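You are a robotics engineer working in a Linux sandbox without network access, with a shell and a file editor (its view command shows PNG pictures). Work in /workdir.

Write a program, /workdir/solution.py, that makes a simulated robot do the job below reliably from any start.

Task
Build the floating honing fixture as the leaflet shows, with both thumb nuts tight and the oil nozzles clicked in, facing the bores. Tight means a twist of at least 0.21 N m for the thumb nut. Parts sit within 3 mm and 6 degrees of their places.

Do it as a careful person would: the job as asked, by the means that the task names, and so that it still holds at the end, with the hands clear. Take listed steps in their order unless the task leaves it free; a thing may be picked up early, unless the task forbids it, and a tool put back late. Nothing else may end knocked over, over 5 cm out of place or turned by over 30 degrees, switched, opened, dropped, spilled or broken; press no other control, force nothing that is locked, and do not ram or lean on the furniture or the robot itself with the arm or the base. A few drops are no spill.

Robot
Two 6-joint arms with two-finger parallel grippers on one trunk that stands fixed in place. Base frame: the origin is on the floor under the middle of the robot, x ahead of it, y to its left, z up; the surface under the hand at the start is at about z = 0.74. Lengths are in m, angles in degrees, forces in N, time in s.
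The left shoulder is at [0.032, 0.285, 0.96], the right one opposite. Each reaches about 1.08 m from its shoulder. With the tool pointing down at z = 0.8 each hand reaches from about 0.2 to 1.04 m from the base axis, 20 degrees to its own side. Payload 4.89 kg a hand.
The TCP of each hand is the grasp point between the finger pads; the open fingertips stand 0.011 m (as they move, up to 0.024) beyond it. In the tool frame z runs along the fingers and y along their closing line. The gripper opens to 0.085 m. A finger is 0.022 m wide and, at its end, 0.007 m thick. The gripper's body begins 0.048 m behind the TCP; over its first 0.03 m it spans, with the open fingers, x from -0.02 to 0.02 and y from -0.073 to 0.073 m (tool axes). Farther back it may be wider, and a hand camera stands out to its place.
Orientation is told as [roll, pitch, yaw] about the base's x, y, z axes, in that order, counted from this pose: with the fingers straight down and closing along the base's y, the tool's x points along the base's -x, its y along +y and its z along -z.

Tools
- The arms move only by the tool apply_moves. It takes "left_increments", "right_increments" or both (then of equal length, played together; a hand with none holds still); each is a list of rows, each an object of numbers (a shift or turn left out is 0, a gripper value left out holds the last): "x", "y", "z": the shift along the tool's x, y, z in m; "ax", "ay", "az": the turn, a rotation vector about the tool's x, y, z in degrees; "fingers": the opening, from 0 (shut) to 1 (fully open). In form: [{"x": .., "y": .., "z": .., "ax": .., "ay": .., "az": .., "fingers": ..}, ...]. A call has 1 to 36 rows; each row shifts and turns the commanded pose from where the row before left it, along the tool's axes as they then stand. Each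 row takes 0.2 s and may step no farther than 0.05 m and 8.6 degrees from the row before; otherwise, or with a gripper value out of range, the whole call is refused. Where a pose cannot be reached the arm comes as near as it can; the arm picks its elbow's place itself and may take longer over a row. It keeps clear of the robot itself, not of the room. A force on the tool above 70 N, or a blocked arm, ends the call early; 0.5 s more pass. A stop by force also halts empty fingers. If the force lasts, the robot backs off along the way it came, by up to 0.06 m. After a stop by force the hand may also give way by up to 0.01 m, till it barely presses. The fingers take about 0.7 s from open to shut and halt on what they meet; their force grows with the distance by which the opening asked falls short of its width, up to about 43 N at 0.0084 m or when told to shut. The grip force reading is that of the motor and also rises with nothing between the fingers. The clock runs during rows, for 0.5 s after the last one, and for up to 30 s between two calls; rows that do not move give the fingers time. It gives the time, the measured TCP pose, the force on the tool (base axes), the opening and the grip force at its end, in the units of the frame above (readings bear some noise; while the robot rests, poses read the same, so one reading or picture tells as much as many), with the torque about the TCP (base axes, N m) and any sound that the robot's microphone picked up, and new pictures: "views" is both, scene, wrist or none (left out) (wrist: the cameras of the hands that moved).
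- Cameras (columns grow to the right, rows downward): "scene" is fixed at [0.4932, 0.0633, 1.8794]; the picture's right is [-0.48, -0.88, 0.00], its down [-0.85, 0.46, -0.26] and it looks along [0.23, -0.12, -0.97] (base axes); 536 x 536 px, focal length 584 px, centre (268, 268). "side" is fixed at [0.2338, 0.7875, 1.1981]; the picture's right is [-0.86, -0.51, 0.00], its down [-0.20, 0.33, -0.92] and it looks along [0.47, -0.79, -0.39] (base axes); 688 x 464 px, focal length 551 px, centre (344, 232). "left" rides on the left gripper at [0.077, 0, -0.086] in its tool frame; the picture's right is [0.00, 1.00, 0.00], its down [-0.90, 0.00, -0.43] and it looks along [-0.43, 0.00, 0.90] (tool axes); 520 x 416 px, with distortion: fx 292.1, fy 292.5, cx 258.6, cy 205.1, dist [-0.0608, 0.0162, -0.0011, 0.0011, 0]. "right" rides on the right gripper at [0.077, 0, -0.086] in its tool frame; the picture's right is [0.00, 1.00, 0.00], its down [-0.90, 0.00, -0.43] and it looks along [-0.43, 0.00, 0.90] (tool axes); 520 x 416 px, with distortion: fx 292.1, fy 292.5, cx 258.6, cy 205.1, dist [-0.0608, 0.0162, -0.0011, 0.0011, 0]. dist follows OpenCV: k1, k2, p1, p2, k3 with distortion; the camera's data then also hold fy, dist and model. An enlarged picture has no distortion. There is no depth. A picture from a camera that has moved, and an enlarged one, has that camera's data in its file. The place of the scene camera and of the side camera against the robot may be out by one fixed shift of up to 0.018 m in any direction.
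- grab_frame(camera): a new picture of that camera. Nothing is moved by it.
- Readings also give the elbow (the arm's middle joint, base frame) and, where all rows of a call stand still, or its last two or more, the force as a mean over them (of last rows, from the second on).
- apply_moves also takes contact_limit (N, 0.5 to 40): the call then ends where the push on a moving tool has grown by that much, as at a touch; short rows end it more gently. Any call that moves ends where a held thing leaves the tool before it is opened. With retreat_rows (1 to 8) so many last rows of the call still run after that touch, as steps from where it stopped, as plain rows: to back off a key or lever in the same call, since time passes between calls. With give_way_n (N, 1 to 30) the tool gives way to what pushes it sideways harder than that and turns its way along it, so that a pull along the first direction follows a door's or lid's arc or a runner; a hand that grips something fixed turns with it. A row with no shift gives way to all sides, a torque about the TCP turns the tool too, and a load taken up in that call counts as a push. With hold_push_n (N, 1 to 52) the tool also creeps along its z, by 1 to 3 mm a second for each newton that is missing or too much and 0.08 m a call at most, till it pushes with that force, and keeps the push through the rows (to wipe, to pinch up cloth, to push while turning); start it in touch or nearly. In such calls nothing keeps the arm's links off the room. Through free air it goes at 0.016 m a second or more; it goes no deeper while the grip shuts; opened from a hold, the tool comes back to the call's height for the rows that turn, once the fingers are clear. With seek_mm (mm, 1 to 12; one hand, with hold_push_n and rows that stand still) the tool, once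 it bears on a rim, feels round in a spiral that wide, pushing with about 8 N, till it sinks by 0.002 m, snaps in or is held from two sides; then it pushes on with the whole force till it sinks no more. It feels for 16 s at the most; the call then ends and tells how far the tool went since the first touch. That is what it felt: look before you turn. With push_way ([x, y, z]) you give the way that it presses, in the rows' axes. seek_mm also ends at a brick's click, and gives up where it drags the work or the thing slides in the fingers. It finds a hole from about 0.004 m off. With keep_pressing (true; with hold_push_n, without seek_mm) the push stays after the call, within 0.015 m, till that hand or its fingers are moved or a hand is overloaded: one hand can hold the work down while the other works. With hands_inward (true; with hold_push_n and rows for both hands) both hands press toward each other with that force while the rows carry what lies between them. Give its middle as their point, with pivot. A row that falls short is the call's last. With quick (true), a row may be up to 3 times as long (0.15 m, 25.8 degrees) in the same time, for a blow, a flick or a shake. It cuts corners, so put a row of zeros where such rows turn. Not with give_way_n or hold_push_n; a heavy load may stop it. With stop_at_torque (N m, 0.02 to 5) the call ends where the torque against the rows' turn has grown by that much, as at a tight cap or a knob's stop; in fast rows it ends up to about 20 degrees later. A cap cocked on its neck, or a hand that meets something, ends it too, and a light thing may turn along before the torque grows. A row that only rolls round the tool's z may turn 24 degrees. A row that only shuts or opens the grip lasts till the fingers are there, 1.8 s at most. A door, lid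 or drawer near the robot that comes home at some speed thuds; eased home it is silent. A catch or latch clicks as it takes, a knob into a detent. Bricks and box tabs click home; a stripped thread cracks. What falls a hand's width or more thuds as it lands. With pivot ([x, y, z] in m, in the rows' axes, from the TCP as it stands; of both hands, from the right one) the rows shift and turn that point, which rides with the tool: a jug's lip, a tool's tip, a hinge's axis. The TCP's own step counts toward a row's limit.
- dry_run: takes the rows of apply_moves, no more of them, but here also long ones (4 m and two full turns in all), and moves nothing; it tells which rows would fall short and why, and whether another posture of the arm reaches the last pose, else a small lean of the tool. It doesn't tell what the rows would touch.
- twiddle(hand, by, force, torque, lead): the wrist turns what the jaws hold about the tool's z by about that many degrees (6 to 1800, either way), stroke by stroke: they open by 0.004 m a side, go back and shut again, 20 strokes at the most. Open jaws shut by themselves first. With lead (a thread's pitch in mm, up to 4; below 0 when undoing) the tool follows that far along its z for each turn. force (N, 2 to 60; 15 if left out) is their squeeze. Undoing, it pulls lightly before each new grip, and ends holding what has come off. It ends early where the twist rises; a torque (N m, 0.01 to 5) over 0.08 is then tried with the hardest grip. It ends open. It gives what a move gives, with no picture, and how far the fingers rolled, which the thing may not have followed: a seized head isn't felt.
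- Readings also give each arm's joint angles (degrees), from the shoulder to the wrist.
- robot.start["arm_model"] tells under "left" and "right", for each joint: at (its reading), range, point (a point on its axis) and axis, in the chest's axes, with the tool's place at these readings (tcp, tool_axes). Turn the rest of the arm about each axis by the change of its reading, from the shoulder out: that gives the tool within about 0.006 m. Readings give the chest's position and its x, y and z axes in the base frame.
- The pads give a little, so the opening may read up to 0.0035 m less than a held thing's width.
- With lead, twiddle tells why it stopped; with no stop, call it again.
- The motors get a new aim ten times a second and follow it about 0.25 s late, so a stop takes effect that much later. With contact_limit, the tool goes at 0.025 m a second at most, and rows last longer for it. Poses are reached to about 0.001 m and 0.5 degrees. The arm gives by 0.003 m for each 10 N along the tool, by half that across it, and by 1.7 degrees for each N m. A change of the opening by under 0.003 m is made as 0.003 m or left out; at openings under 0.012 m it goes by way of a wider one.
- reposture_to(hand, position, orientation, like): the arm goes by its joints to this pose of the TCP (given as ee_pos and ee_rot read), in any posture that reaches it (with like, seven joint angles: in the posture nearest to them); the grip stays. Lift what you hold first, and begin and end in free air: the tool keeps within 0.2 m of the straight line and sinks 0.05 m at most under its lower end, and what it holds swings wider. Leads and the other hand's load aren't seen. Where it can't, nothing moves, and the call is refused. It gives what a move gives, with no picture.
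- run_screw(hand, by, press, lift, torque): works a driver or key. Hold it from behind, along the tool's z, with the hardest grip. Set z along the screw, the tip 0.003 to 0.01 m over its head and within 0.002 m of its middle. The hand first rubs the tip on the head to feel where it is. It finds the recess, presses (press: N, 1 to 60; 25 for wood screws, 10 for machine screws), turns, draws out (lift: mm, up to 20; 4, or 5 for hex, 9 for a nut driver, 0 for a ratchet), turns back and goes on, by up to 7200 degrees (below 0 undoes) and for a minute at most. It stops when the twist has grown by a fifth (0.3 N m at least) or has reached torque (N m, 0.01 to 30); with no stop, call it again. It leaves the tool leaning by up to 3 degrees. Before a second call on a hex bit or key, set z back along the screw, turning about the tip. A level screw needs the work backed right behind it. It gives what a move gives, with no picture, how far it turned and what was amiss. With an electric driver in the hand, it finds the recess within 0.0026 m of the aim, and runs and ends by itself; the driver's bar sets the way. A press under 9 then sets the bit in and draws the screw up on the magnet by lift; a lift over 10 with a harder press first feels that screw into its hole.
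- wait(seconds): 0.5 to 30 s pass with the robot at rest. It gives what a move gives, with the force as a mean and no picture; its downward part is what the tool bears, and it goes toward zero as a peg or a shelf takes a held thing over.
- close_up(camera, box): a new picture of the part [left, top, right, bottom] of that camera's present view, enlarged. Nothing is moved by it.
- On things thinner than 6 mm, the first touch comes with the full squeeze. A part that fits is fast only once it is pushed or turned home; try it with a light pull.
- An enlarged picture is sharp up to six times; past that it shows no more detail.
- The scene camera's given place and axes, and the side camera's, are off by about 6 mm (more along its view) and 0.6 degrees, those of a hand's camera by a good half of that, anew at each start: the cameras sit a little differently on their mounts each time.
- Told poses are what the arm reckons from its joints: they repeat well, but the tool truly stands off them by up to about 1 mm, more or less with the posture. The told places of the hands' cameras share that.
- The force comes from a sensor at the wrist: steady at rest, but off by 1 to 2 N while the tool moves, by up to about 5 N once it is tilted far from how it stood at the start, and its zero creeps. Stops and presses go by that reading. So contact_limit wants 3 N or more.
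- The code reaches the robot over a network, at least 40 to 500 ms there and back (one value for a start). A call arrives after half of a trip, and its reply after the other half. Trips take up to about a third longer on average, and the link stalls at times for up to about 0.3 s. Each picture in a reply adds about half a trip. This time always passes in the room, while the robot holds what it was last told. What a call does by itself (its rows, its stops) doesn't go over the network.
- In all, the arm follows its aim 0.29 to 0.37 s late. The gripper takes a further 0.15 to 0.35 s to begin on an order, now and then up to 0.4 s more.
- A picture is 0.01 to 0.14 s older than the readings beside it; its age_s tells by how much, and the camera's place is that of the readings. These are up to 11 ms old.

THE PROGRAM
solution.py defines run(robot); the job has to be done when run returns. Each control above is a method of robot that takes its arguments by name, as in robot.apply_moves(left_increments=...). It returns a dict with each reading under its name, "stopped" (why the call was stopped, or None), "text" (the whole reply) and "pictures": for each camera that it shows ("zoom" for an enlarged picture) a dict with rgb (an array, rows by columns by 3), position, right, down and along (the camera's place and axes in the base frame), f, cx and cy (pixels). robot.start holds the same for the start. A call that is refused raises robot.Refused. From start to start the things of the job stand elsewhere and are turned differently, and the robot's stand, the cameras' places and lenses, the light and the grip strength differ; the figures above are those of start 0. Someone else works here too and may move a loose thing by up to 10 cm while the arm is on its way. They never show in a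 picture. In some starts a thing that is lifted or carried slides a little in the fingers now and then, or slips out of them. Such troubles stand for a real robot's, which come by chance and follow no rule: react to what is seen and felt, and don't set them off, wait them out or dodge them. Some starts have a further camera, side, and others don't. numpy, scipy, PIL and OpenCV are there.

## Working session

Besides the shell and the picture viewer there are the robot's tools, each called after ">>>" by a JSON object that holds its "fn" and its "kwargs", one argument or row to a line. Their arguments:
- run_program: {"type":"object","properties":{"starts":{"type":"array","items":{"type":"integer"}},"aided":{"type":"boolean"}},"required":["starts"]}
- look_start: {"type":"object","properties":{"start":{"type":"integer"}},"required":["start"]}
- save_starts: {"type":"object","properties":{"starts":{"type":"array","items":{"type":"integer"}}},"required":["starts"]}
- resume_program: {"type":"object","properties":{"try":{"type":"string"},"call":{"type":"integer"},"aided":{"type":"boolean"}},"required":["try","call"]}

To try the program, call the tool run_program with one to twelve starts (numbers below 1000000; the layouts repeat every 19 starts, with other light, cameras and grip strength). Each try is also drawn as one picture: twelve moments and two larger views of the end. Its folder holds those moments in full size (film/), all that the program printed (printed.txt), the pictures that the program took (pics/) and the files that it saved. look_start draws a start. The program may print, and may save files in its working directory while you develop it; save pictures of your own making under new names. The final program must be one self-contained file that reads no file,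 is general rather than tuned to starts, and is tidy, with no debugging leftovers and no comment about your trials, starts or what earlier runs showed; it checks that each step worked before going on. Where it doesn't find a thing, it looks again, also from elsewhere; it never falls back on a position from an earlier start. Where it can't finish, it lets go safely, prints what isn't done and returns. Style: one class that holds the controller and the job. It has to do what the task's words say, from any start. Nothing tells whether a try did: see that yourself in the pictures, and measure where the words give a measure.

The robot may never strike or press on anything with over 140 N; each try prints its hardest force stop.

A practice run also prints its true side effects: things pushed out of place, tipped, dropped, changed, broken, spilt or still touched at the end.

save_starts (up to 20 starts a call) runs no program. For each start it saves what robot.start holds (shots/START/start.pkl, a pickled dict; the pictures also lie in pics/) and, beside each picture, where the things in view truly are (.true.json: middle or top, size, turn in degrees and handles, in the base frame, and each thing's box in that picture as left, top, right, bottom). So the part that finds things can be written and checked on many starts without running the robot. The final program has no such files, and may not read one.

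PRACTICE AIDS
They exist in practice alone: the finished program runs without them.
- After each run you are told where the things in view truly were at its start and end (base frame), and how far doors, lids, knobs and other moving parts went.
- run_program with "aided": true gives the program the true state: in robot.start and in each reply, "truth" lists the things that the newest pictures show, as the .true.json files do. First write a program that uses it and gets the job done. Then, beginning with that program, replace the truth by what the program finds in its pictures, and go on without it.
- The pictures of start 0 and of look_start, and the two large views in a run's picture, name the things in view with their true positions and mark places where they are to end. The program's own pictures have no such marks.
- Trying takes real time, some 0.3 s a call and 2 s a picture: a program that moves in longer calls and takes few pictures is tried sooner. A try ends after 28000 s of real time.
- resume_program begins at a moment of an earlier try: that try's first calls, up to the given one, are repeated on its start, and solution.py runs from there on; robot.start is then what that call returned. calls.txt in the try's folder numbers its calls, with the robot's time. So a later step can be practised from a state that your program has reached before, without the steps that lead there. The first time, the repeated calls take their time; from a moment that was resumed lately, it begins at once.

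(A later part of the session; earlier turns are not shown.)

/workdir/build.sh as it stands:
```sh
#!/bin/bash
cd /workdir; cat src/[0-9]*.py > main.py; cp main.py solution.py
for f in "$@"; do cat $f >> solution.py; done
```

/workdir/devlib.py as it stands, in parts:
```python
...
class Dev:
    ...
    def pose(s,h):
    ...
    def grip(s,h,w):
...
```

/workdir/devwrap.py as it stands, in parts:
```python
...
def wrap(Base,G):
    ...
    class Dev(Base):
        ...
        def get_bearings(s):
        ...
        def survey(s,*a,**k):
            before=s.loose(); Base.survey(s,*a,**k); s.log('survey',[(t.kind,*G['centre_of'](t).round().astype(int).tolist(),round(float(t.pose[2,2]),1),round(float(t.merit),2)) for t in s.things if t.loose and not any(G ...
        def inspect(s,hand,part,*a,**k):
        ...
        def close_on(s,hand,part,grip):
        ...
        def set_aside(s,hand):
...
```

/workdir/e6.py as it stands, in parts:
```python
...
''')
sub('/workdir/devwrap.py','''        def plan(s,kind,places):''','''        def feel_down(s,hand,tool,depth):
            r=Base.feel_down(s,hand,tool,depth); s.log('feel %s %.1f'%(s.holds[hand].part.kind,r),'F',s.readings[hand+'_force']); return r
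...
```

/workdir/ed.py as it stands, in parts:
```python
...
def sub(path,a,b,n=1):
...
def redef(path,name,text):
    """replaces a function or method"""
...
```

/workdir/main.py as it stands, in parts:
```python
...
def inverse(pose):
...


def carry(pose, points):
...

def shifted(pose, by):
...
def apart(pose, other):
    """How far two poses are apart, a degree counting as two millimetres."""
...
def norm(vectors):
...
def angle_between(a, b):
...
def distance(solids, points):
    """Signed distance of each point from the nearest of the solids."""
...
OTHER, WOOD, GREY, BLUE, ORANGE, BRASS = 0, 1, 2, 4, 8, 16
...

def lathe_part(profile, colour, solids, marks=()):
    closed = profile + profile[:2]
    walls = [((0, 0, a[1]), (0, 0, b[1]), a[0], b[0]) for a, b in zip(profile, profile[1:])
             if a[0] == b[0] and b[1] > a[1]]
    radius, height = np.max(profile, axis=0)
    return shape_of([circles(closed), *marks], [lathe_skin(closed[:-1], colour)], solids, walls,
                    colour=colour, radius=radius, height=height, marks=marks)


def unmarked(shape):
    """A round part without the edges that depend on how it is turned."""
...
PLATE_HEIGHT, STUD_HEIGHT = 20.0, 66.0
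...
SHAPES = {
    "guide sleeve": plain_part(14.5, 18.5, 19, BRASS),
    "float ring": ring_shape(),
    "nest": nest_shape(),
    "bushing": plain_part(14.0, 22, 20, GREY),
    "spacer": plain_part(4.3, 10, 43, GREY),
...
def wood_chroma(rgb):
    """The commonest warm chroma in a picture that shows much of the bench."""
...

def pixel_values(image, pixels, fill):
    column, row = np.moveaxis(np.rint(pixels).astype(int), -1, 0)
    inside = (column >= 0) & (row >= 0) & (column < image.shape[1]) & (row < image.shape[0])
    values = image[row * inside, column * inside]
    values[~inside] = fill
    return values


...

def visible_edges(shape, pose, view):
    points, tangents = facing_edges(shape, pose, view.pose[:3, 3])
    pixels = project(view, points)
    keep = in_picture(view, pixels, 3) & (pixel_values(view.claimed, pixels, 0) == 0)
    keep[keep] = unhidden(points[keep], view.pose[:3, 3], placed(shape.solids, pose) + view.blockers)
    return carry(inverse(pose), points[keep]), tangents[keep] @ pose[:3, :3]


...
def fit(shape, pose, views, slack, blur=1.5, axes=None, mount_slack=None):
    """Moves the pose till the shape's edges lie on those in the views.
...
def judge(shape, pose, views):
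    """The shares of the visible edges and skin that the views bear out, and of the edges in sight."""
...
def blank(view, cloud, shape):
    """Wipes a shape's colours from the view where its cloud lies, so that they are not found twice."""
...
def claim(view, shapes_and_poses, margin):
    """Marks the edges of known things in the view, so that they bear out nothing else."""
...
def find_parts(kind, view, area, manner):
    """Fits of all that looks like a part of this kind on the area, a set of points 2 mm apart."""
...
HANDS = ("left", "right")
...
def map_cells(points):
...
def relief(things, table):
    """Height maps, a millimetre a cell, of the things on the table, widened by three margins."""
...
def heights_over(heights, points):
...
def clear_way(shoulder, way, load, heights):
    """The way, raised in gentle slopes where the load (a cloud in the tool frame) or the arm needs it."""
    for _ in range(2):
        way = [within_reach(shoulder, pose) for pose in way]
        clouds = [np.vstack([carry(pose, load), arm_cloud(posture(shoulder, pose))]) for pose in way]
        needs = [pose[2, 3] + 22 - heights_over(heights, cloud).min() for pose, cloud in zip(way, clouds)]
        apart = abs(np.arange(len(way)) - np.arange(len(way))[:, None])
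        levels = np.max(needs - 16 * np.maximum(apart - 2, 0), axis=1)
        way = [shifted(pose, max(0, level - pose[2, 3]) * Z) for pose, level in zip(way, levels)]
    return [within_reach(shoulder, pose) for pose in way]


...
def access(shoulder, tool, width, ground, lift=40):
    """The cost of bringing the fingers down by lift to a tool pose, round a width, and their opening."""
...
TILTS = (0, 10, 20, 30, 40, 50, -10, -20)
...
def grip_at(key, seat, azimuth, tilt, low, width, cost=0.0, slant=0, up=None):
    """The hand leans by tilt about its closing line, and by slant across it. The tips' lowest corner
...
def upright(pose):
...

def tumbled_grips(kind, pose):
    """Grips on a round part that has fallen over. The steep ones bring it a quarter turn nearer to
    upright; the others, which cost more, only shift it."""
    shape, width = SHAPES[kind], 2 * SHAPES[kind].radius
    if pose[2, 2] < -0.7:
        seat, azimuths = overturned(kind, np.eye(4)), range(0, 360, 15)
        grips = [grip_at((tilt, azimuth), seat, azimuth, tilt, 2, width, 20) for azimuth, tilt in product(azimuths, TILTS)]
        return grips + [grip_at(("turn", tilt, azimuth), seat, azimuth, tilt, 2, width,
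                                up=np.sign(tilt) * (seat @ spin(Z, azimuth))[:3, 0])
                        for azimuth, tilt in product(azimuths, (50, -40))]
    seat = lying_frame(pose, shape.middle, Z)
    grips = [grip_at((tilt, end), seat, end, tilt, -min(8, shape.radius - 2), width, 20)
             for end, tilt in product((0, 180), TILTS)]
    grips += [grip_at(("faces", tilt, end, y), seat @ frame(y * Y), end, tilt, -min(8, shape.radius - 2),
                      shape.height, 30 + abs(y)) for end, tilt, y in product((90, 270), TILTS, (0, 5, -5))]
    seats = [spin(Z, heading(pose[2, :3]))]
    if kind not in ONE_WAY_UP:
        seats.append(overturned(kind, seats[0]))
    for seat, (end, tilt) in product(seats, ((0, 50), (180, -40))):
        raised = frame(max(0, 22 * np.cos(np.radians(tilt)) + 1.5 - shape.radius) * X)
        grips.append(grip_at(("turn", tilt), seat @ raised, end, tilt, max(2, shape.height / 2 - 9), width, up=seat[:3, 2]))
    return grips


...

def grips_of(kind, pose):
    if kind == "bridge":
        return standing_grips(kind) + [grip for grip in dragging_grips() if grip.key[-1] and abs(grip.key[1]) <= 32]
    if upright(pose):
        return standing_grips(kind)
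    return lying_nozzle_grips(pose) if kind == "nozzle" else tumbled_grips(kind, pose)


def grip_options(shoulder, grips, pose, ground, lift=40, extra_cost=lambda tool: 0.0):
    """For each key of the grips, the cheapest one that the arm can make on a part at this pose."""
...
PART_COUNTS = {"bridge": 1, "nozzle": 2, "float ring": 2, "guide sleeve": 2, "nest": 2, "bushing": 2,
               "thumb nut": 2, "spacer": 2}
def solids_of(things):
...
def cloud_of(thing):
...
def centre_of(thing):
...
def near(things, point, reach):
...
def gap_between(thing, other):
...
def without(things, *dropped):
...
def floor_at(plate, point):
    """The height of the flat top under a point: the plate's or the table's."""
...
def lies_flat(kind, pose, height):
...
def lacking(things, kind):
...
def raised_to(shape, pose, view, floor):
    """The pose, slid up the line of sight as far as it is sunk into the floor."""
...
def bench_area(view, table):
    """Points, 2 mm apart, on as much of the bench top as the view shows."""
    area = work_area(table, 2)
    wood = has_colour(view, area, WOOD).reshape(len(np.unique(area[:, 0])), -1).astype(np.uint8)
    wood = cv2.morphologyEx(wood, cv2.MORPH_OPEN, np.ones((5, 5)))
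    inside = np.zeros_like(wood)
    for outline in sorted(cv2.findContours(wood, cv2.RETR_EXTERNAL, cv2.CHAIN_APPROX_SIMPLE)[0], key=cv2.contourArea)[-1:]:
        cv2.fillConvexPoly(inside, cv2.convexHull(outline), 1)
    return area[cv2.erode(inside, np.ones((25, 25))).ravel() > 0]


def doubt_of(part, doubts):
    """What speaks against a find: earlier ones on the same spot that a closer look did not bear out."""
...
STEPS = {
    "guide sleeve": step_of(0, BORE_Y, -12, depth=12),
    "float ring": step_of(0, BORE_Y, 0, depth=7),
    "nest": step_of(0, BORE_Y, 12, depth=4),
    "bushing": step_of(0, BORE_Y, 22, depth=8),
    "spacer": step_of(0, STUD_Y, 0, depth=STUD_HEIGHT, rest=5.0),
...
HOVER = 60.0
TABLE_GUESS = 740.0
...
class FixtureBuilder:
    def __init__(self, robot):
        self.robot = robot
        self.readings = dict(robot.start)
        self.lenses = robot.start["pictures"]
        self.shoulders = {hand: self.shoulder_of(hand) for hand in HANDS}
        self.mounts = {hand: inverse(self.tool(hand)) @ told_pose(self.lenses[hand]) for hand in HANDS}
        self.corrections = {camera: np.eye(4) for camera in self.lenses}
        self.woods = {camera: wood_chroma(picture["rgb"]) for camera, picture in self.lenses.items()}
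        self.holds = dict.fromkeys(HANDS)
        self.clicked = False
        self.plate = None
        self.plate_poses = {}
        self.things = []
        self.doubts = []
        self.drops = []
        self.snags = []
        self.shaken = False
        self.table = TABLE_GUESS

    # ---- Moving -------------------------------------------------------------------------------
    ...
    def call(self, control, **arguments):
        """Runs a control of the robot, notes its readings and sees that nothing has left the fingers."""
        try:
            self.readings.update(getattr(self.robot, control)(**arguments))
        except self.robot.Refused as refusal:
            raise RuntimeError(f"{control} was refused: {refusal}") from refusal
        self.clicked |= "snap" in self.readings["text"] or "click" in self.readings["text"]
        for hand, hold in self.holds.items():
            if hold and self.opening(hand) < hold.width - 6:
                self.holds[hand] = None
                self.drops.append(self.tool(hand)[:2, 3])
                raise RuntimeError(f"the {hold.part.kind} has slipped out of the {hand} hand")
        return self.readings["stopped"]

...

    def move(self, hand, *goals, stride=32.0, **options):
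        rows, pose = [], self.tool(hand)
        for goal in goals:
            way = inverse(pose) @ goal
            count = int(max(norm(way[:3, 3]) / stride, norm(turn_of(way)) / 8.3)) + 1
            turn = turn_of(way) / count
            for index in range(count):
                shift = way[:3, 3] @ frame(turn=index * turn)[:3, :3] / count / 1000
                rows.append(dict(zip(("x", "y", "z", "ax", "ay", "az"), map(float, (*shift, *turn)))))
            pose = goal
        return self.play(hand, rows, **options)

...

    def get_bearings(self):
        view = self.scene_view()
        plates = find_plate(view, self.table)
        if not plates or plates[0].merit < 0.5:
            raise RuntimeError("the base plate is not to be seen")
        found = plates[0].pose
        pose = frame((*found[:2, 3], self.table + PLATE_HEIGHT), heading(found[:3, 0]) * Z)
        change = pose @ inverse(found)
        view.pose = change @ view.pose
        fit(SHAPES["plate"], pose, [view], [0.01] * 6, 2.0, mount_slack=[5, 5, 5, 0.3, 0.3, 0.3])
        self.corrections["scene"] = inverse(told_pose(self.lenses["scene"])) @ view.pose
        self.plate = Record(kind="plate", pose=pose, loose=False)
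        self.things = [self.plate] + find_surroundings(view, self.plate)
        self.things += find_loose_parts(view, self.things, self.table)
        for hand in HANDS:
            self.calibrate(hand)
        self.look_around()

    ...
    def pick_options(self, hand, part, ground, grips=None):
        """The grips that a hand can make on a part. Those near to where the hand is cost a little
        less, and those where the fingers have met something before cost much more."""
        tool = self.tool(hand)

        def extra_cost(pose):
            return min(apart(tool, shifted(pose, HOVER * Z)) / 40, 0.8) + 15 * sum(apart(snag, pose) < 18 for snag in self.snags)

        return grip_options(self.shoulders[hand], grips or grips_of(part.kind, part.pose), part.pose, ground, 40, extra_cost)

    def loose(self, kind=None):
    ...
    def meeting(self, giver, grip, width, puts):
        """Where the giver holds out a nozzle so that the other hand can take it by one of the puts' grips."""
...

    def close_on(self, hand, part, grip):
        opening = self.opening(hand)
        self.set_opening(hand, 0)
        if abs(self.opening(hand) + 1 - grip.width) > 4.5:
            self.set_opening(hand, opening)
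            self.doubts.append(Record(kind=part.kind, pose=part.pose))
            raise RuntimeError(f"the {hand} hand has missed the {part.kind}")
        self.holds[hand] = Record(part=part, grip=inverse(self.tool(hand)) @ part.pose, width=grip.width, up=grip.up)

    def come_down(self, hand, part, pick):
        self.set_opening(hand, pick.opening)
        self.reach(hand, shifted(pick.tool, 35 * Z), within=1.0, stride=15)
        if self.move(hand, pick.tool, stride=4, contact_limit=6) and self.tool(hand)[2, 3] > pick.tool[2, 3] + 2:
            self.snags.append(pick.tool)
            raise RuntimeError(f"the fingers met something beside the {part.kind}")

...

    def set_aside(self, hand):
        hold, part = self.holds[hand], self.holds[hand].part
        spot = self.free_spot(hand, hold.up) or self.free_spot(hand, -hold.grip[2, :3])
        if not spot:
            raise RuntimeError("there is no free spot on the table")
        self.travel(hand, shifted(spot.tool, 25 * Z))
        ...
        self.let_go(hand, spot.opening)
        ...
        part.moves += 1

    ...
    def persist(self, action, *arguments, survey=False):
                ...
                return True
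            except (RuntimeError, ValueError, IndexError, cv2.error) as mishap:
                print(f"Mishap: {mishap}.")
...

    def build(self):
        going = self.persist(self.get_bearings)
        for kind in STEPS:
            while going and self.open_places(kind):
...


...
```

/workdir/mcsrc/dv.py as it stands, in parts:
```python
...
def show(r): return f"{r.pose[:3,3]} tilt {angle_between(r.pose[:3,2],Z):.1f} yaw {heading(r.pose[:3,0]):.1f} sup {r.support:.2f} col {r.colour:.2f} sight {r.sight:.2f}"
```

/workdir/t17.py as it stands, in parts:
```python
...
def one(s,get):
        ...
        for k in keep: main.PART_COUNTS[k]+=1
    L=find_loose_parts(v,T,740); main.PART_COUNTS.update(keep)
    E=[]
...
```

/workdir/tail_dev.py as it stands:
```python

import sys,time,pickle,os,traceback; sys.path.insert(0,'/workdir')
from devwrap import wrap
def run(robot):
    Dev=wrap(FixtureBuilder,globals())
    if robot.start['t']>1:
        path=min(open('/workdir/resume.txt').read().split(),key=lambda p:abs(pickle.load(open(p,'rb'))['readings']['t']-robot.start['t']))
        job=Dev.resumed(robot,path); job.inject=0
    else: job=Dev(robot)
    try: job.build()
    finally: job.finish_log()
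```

View /workdir/v/m1.png

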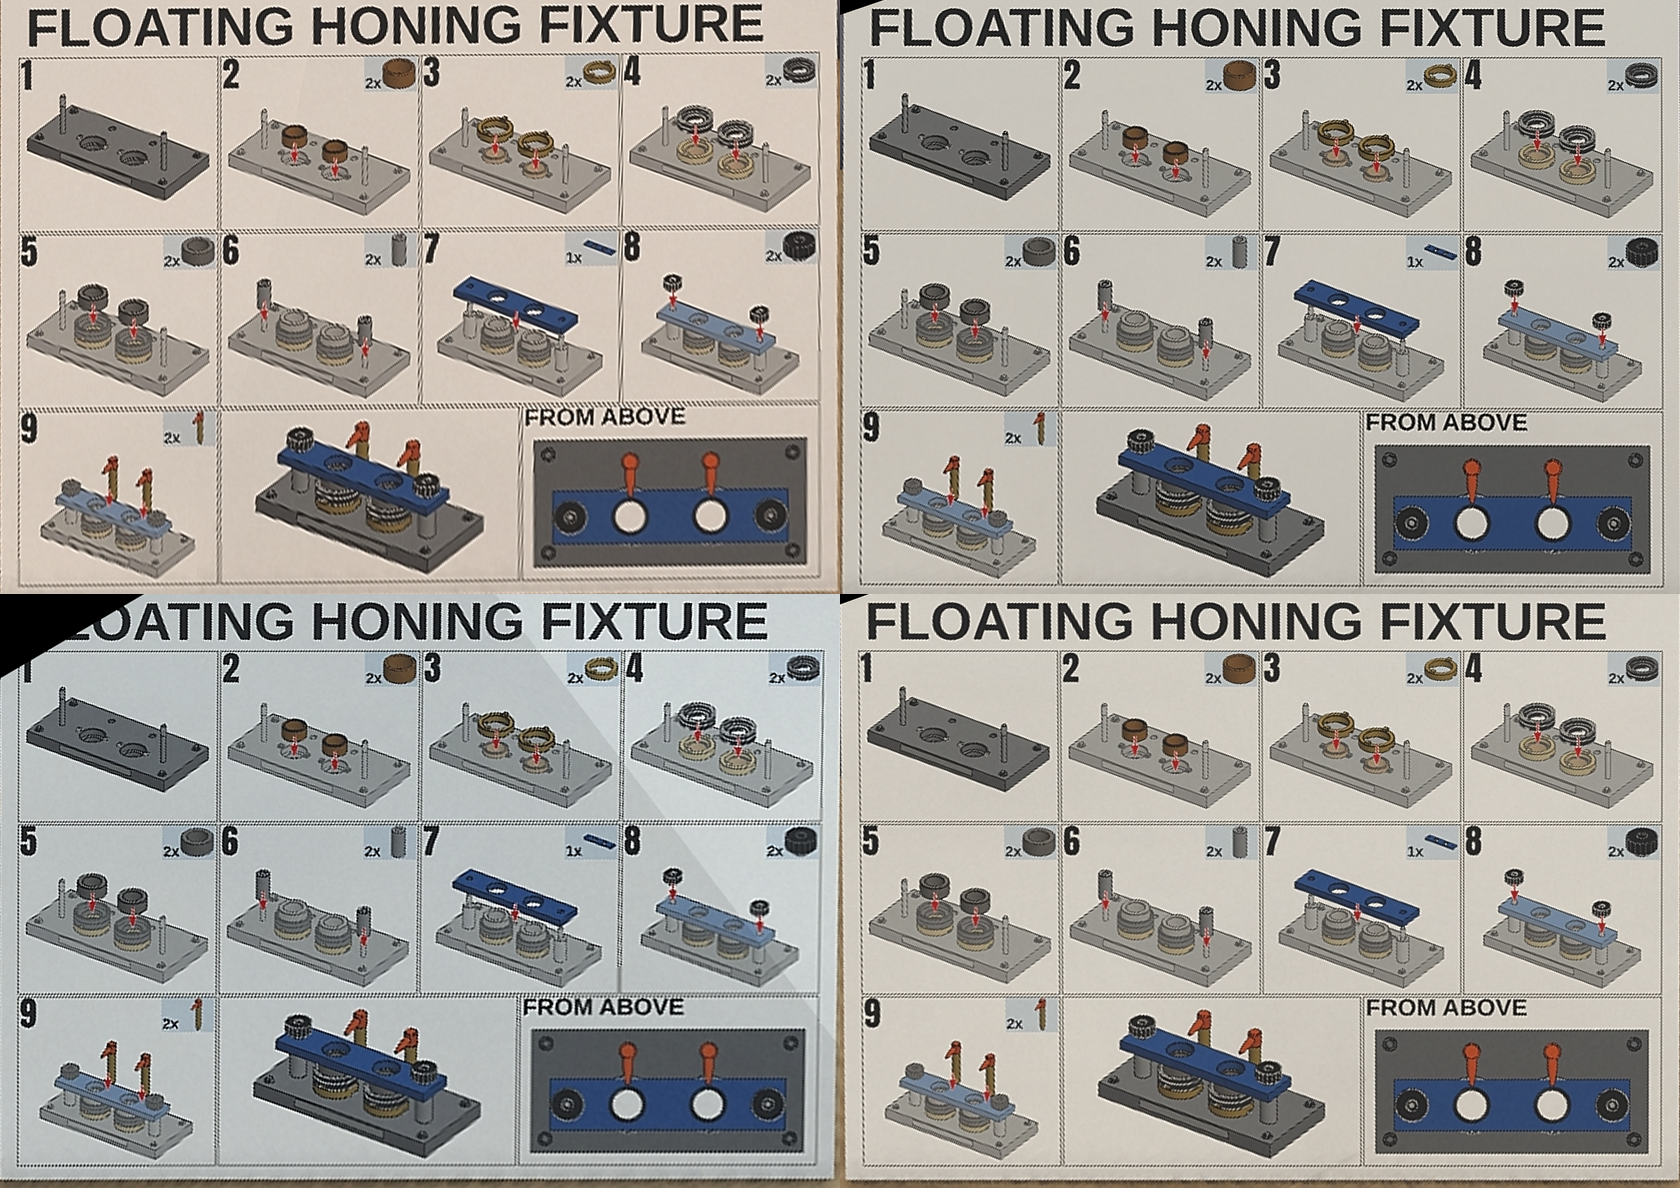

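```bash
cd /workdir && cp -r src src_v6 && awk 'length>120{print FILENAME":"FNR": "length": "$0}' src/*.py; python3 -m pyflakes main.py 2>&1 | head; python3 - <<'EOF'
import ast,re
s=open('/workdir/main.py').read(); t=ast.parse(s)
names=[n.name for n in ast.walk(t) if isinstance(n,ast.FunctionDef)]+[x.id for n in t.body if isinstance(n,ast.Assign) for tg in n.targets for x in ast.walk(tg) if isinstance(x,ast.Name)]
print('unused',[n for n in names if len(re.findall(r'\b'+n+r'\b',s))<2])
top={n.name for n in t.body if isinstance(n,ast.FunctionDef)}
for f in ast.walk(t):
    if isinstance(f,ast.FunctionDef):
        sh={x.id for x in ast.walk(f) if isinstance(x,ast.Name) and isinstance(x.ctx,ast.Store)}|{a.arg for a in f.args.args}
        if sh&top: print('shadow',f.name,sh&top)
        st={x.id for x in ast.walk(f) if isinstance(x,ast.Name) and isinstance(x.ctx,ast.Store)}|{a.arg for a in f.args.args}
        ld={x.id for x in ast.walk(f) if isinstance(x,ast.Name) and isinstance(x.ctx,ast.Load)}
        if st-ld-{'_','self'}: print('unused var',f.name,st-ld-{'_','self'})
print('no doc',[ (f.name,f.end_lineno-f.lineno) for f in ast.walk(t) if isinstance(f,ast.FunctionDef) and not ast.get_docstring(f) and f.end_lineno-f.lineno>4])
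EOF
```

```text
src/4_planning.py:222: 123:         grips = [grip_at((tilt, azimuth), seat, azimuth, tilt, 2, width, 20) for azimuth, tilt in product(azimuths, TILTS)]
src/4_planning.py:236: 124:         grips.append(grip_at(("turn", tilt), seat @ raised, end, tilt, max(2, shape.height / 2 - 9), width, up=seat[:3, 2]))
src/4_planning.py:368: 123:     for outline in sorted(cv2.findContours(wood, cv2.RETR_EXTERNAL, cv2.CHAIN_APPROX_SIMPLE)[0], key=cv2.contourArea)[-1:]:
src/4_planning.py:407: 122:             pose = raised_to(shape, found.pose, view, floor_at(known[0], centre) if kind == "nozzle" and lying else table)
src/4_planning.py:478: 121:         if np.mean(distance(solids_of(fixed), cloud) < 1) < 0.7 and cloud[:, 2].min() > table - 12 and found.sight > 0.2:
src/5_job.py:193: 127:         tool = min(tools, key=lambda pose: access(shoulder, pose, 0, ground)[0] + 0.004 * abs(pose[1, 3] - spots[:, 1].mean()))
src/5_job.py:259: 123:         return [part for part in self.loose("bridge") if not lies_flat("bridge", part.pose, self.table) and not part.moves]
src/5_job.py:314: 124:         if found.merit < 0.45 or norm(way[:3, 3] * (1, 1, 0.8)) > STEPS[part.kind].play or angle_between(way[:3, 2], Z) > 5:
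src/5_job.py:354: 129:             return min(apart(tool, shifted(pose, HOVER * Z)) / 40, 0.8) + 15 * sum(apart(snag, pose) < 18 for snag in self.snags)
src/5_job.py:356: 125:         return grip_options(self.shoulders[hand], grips or grips_of(part.kind, part.pose), part.pose, ground, 40, extra_cost)
src/5_job.py:363: 124:         others = sorted(near(without(self.loose(), part), centre_of(part), 150), key=lambda other: gap_between(other, part))
src/5_job.py:442: 130:                     keys = [key for key in picks if key[0] == "stem" and abs(key[1]) <= 20 and 30 <= key[2] <= 46 and not key[-1]]
src/5_job.py:443: 122:                     meetings = [(picks[key], self.meeting(hand, inverse(picks[key].grip.pose), 14, puts)) for key in keys]
python3.13: No module named pyflakes
unused ['__init__']
shadow clear_way {'apart'}
no doc [('lathe_skin', 8), ('lathe_part', 6), ('rest_shape', 5), ('holder_shape', 6), ('pixel_values', 5), ('visible_edges', 5), ('grips_of', 5), ('score', 6), ('__init__', 17), ('move', 10), ('get_bearings', 16), ('close_on', 7), ('come_down', 5), ('let_go', 5), ('set_aside', 11), ('build', 8)]
```

```bash
cd /workdir && cat > e16.py <<'EOF'
from ed import *
# ---- planning
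sub(P,'''        apart = abs(np.arange(len(way)) - np.arange(len(way))[:, None])
        levels = np.max(needs - 16 * np.maximum(apart - 2, 0), axis=1)
''','''        steps = abs(np.arange(len(way)) - np.arange(len(way))[:, None])
        levels = np.max(needs - 16 * np.maximum(steps - 2, 0), axis=1)
''')
sub(P,'''        grips = [grip_at((tilt, azimuth), seat, azimuth, tilt, 2, width, 20) for azimuth, tilt in product(azimuths, TILTS)]
''','''        grips = [grip_at((tilt, azimuth), seat, azimuth, tilt, 2, width, 20)
                 for azimuth, tilt in product(azimuths, TILTS)]
''')
sub(P,'''        grips.append(grip_at(("turn", tilt), seat @ raised, end, tilt, max(2, shape.height / 2 - 9), width, up=seat[:3, 2]))
''','''        low = max(2, shape.height / 2 - 9)
        grips.append(grip_at(("turn", tilt), seat @ raised, end, tilt, low, width, up=seat[:3, 2]))
''')
sub(P,'''    inside = np.zeros_like(wood)
    for outline in sorted(cv2.findContours(wood, cv2.RETR_EXTERNAL, cv2.CHAIN_APPROX_SIMPLE)[0], key=cv2.contourArea)[-1:]:
''','''    inside, outlines = np.zeros_like(wood), cv2.findContours(wood, cv2.RETR_EXTERNAL, cv2.CHAIN_APPROX_SIMPLE)[0]
    for outline in sorted(outlines, key=cv2.contourArea)[-1:]:
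''')
redef(P,'find_loose_parts','''
def open_area(view, fixed, table):
    """Points on the bench, and on the flat tops of the fixed things, where a part can be."""
    area, heights = bench_area(view, table), relief(fixed, table).tight
    area[:, 2] -= heights_over(cv2.morphologyEx(heights, cv2.MORPH_OPEN, np.ones((17, 17))), area)
    for board in (thing for thing in fixed if thing.kind == "leaflet"):
        behind, beside = carry(inverse(board.pose), area)[:, :2].T
        area = area[(behind < -10) | (abs(beside) > 220)]
    return area, heights


def weigh(kind, found, view, plate, heights):
    """The part that a fit stands for, and how much speaks against it: grey over the grey fixed
    things, a fall that need not have happened, or little of it in sight."""
    shape, table = SHAPES[kind], plate.pose[2, 3] - PLATE_HEIGHT
    lying = not upright(found.pose)
    floor = floor_at(plate, carry(found.pose, shape.middle)) if kind == "nozzle" and lying else table
    part = Record(kind=kind, pose=raised_to(shape, found.pose, view, floor), loose=True, measured=False, moves=0)
    aloft = np.mean(pixel_values(heights, map_cells(carry(found.pose, shape.cloud)), 0) > table + 1) > 0.25
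    return part, 0.12 * (aloft and shape.colour == GREY) + 0.06 * (lying and kind != "nozzle") + (found.sight < 0.3)


def find_loose_parts(view, known, table, doubts=(), remembered=()):
    """The parts in a view that the known things, the plate first, do not account for: those that
    are still where they are remembered, then the others, the plainest first."""
    things, hand = list(known), view.blockers
    fixed = [thing for thing in known if not thing.loose]
    area, heights = open_area(view, fixed, table)
    view.blockers = hand + solids_of(fixed)
    claim(view, [(SHAPES[thing.kind], thing.pose) for thing in fixed], 1.5)
    for part in without(known, *fixed):
        shape = unmarked(SHAPES[part.kind])
        blank(view, carry(fit(shape, part.pose, [view], [4, 4, 4, 2, 2, 2], 3.0).pose, shape.cloud), shape)
    for part in remembered:
        shape = unmarked(SHAPES[part.kind])
        found = fit(shape, part.pose, [view], [2, 2, 0.5, 0.5, 0.5, 0.5])
        if found.sight > 0.12 and found.merit - doubt_of(part, doubts) > 0.6:
            things.append(part)
            blank(view, carry(found.pose, shape.cloud), shape)
    for (manner, least), kind in product((("standing", 0.62), ("lying", 0.52), ("leaning", 0.47)), PART_COUNTS):
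        if not lacking(things, kind) or not len(area):
            continue
        shape, finds = unmarked(SHAPES[kind]), []
        view.blockers = hand + solids_of(thing for thing in things if thing.kind in ("bridge", "leaflet"))
        for found in find_parts(kind, view, area, manner):
            part, doubt = weigh(kind, found, view, known[0], heights)
            finds.append((doubt + doubt_of(part, doubts), found, part))
        for doubt, found, part in sorted(finds, key=lambda each: each[0] - each[1].merit):
            shared = np.mean(distance(solids_of(near(things, centre_of(part), 120)), cloud_of(part)) < 1)
            if lacking(things, kind) and shared < 0.3 and judge(shape, found.pose, [view])["merit"] - doubt > least:
                things.append(part)
                blank(view, cloud_of(part), shape)
    return things[len(known):]
''')
sub(P,'''        if np.mean(distance(solids_of(fixed), cloud) < 1) < 0.7 and cloud[:, 2].min() > table - 12 and found.sight > 0.2:
''','''        sunk = np.mean(distance(solids_of(fixed), cloud) < 1) > 0.7 or cloud[:, 2].min() < table - 12
        if not sunk and found.sight > 0.2:
''')
sub(P,'''def grips_of(kind, pose):
''','''def grips_of(kind, pose):
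    """The grips that can lift a part as it lies."""
''')
# ---- job
sub(J,'''        tool = min(tools, key=lambda pose: access(shoulder, pose, 0, ground)[0] + 0.004 * abs(pose[1, 3] - spots[:, 1].mean()))
''','''        middle = self.plate.pose[1, 3]
        tool = min(tools, key=lambda pose: access(shoulder, pose, 0, ground)[0] + 0.004 * abs(pose[1, 3] - middle))
''')
sub(J,'''        return [part for part in self.loose("bridge") if not lies_flat("bridge", part.pose, self.table) and not part.moves]
''','''        return [part for part in self.loose("bridge")
                if not part.moves and not lies_flat("bridge", part.pose, self.table)]
''')
sub(J,'''        if found.merit < 0.45 or norm(way[:3, 3] * (1, 1, 0.8)) > STEPS[part.kind].play or angle_between(way[:3, 2], Z) > 5:
''','''        off, tilt = norm(way[:3, 3] * (1, 1, 0.8)), angle_between(way[:3, 2], Z)
        if found.merit < 0.45 or off > STEPS[part.kind].play or tilt > 5:
''')
sub(J,'''        tool = self.tool(hand)

        def extra_cost(pose):
            return min(apart(tool, shifted(pose, HOVER * Z)) / 40, 0.8) + 15 * sum(apart(snag, pose) < 18 for snag in self.snags)

        return grip_options(self.shoulders[hand], grips or grips_of(part.kind, part.pose), part.pose, ground, 40, extra_cost)
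''','''        tool, grips = self.tool(hand), grips or grips_of(part.kind, part.pose)

        def extra_cost(pose):
            snags = sum(apart(snag, pose) < 18 for snag in self.snags)
            return min(apart(tool, shifted(pose, HOVER * Z)) / 40, 0.8) + 15 * snags

        return grip_options(self.shoulders[hand], grips, part.pose, ground, 40, extra_cost)
''')
sub(J,'''        others = sorted(near(without(self.loose(), part), centre_of(part), 150), key=lambda other: gap_between(other, part))
''','''        others = near(without(self.loose(), part), centre_of(part), 150)
        others.sort(key=lambda other: gap_between(other, part))
''')
sub(J,'''                    keys = [key for key in picks if key[0] == "stem" and abs(key[1]) <= 20 and 30 <= key[2] <= 46 and not key[-1]]
                    meetings = [(picks[key], self.meeting(hand, inverse(picks[key].grip.pose), 14, puts)) for key in keys]
''','''                    meetings = [(pick, self.meeting(hand, inverse(pick.grip.pose), pick.grip.width, puts))
                                for key, pick in picks.items() if fit_to_pass_on(key)]
''')
sub(P,'''def tumbled_grips(kind, pose):''','''def fit_to_pass_on(key):
    """Whether a grip on a lying nozzle is square and near the middle of the stem."""
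    return key[0] == "stem" and abs(key[1]) <= 20 and 30 <= key[2] <= 46 and not key[-1]


def tumbled_grips(kind, pose):''')
sub(J,'''        try:
            self.readings.update(getattr(self.robot, control)(**arguments))
        except self.robot.Refused as refusal:
            raise RuntimeError(f"{control} was refused: {refusal}") from refusal
''','''        self.readings.update(getattr(self.robot, control)(**arguments))
''')
sub(J,'''except (RuntimeError, ValueError, IndexError, cv2.error) as mishap:''','''except (RuntimeError, self.robot.Refused, ValueError, LookupError, cv2.error) as mishap:''')
sub(J,'''    def move(self, hand, *goals, stride=32.0, **options):
''','''    def move(self, hand, *goals, stride=32.0, **options):
        """Moves in straight lines through the poses; tells why it was stopped."""
''')
sub(J,'''    def get_bearings(self):
''','''    def get_bearings(self):
        """Finds the plate and all that is round it, and ties the three cameras to it."""
''')
sub(J,'''    def close_on(self, hand, part, grip):
''','''    def close_on(self, hand, part, grip):
        """Shuts the fingers and sees that they have met something as wide as the part."""
''')
sub(J,'''    def come_down(self, hand, part, pick):
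''','''    def come_down(self, hand, part, pick):
        """Lowers the fingers gently to either side of a part."""
''')
sub(J,'''    def set_aside(self, hand):
''','''    def set_aside(self, hand):
        """Sets the held part down on a free spot of the table."""
''')
sub(J,'''    def build(self):
''','''    def build(self):
        """Takes the leaflet's steps in their order, and stops at one that cannot be done."""
''')
sub(J,'''        self.corrections = {camera: np.eye(4) for camera in self.lenses}
        self.woods = {camera: wood_chroma(picture["rgb"]) for camera, picture in self.lenses.items()}
        self.holds = dict.fromkeys(HANDS)
        self.clicked = False
        self.plate = None
        self.plate_poses = {}
        self.things = []
        self.doubts = []
        self.drops = []
        self.snags = []
        self.shaken = False
        self.table = TABLE_GUESS
''','''        self.corrections = {camera: np.eye(4) for camera in self.lenses}
        self.woods = {camera: wood_chroma(picture["rgb"]) for camera, picture in self.lenses.items()}
        self.table = TABLE_GUESS
        self.plate = None
        self.plate_poses = {}  # as each arm reckons it
        self.things = []
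        self.holds = dict.fromkeys(HANDS)
        self.doubts = []  # finds that a closer look did not bear out
        self.drops = []  # where something left the fingers
        self.snags = []  # tool poses at which the fingers met something
        self.clicked = False
        self.shaken = False  # whether a mishap may have pushed the nests
''')
sub(V,'''def pixel_values(image, pixels, fill):
''','''def pixel_values(image, pixels, fill):
    """The image's values at the nearest pixels, and fill outside it."""
''')
sub(V,'''def visible_edges(shape, pose, view):
''','''def visible_edges(shape, pose, view):
    """Points and tangents, in the shape's frame, of the edges that the view can show."""
''')
sub(S,'''def lathe_part(profile, colour, solids, marks=()):
''','''def lathe_part(profile, colour, solids, marks=()):
    """A round part from its (radius, height) profile; marks are edges that tell how it is turned."""
''')
sub('/workdir/devwrap.py',',round(float(t.merit),2))',')')
EOF
python3 e16.py && ./build.sh tail_dev.py && awk 'length>120{print FILENAME":"FNR": "length": "$0}' src/*.py; cat t17.py; cat simall.sh
```

```text
# survey regression over all stored first mosaics; also the best phantoms
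from t15 import *
from t7 import KIND
import main,os
def firsts():
    for s in range(19,38): yield s,lambda s=s: mosaic(pickle.load(open(glob.glob(f'runs/00[67]_start{s}/log.pkl')[0],'rb')))
    for r in sorted(glob.glob('runs/0[1-9]*_start*'))+['runs/009_start14']:
        r=r[5:]
        if os.path.exists(f'runs/{r}/pics/000_scene.json'):
            M=mosaics(r)
            if M and len(M[0])==9: yield int(r.split('start')[1]),lambda r=r,M=M: mos(r,M[0])
def one(s,get):
    t=time.time(); m=get(); v,T=world(m); G=truth(s)
    keep=dict(main.PART_COUNTS)
    if PH:
        for k in keep: main.PART_COUNTS[k]+=1
    L=find_loose_parts(v,T,740); main.PART_COUNTS.update(keep)
    E=[]
    for p in L:
        C=np.array([x['centre'] for x in G if KIND[x['name']]==p.kind]+[(0,0,0)])*1000
        c=centre_of(p); E.append((p,(C-c)[np.argmin(norm(C-c))]))
    med=np.median([e for k,e in E],0)
    real=[p for p,e in E if norm(e-med)<(22 if p.kind in ("nozzle","bridge") else 11)]; ph=without(L,*real)
    print(s,'%.0fs'%(time.time()-t),len(T),'lack',{k:lacking(real,k) for k in PART_COUNTS if lacking(real,k)},'low',[(p.kind,round(float(p.merit),2)) for p in real if p.merit<.6],'PH',[(p.kind,round(float(p.merit),2),*centre_of(p).round().astype(int).tolist(),round(float(p.pose[2,2]))) for p in ph if p.merit>.35],flush=True)
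if __name__=='__main__':
    PH='-p' in sys.argv; part=int(sys.argv[1]); only=[int(a) for a in sys.argv[2:] if a.isdigit()]
    for i,(s,get) in enumerate(firsts()):
        if (s in only) if only else i%2==part: one(s,get)
cd /workdir; python3 sim.py 19 20 21 22 23 24 25 26 27 28 > s1.out 2>&1 & python3 sim.py 29 30 31 32 33 34 35 36 37 > s2.out 2>&1; wait; cat s1.out s2.out
```

```bash
cd /workdir && sed -i "s/,'low',\[(p.kind,round(float(p.merit),2)) for p in real if p.merit<.6\]//; s/round(float(p.merit),2),//; s/ if p.merit>.35\]/]/" t17.py && (timeout 560 python3 t17.py 0 > o0.txt 2>&1 & timeout 560 python3 t17.py 1 > o1.txt 2>&1; wait); cat o0.txt o1.txt | wc -l; cat o0.txt o1.txt | grep -v "lack {} PH \[\]" | sort -n | cut -c1-200
```

```text
92
21 12s 4 lack {'float ring': 1} PH []
25 9s 4 lack {'float ring': 1} PH []
29 9s 4 lack {'float ring': 1} PH []
37 9s 4 lack {'float ring': 1} PH []
59 8s 4 lack {'float ring': 1} PH []
63 8s 4 lack {'float ring': 1} PH []
97 9s 4 lack {'float ring': 1} PH []
120 8s 4 lack {'float ring': 1} PH []
124 8s 4 lack {'float ring': 1} PH []
124 9s 4 lack {'float ring': 1} PH []
132 9s 4 lack {'float ring': 1} PH []
135 8s 4 lack {'float ring': 1} PH []
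158 8s 4 lack {'float ring': 1} PH []
162 9s 4 lack {'float ring': 1} PH []
170 7s 4 lack {'float ring': 1} PH []
173 9s 4 lack {'float ring': 1} PH []
192 15s 4 lack {'float ring': 1} PH []
196 7s 4 lack {'float ring': 1} PH [('float ring', 818, 250, 768, 0)]
200 8s 4 lack {'float ring': 1} PH []
```

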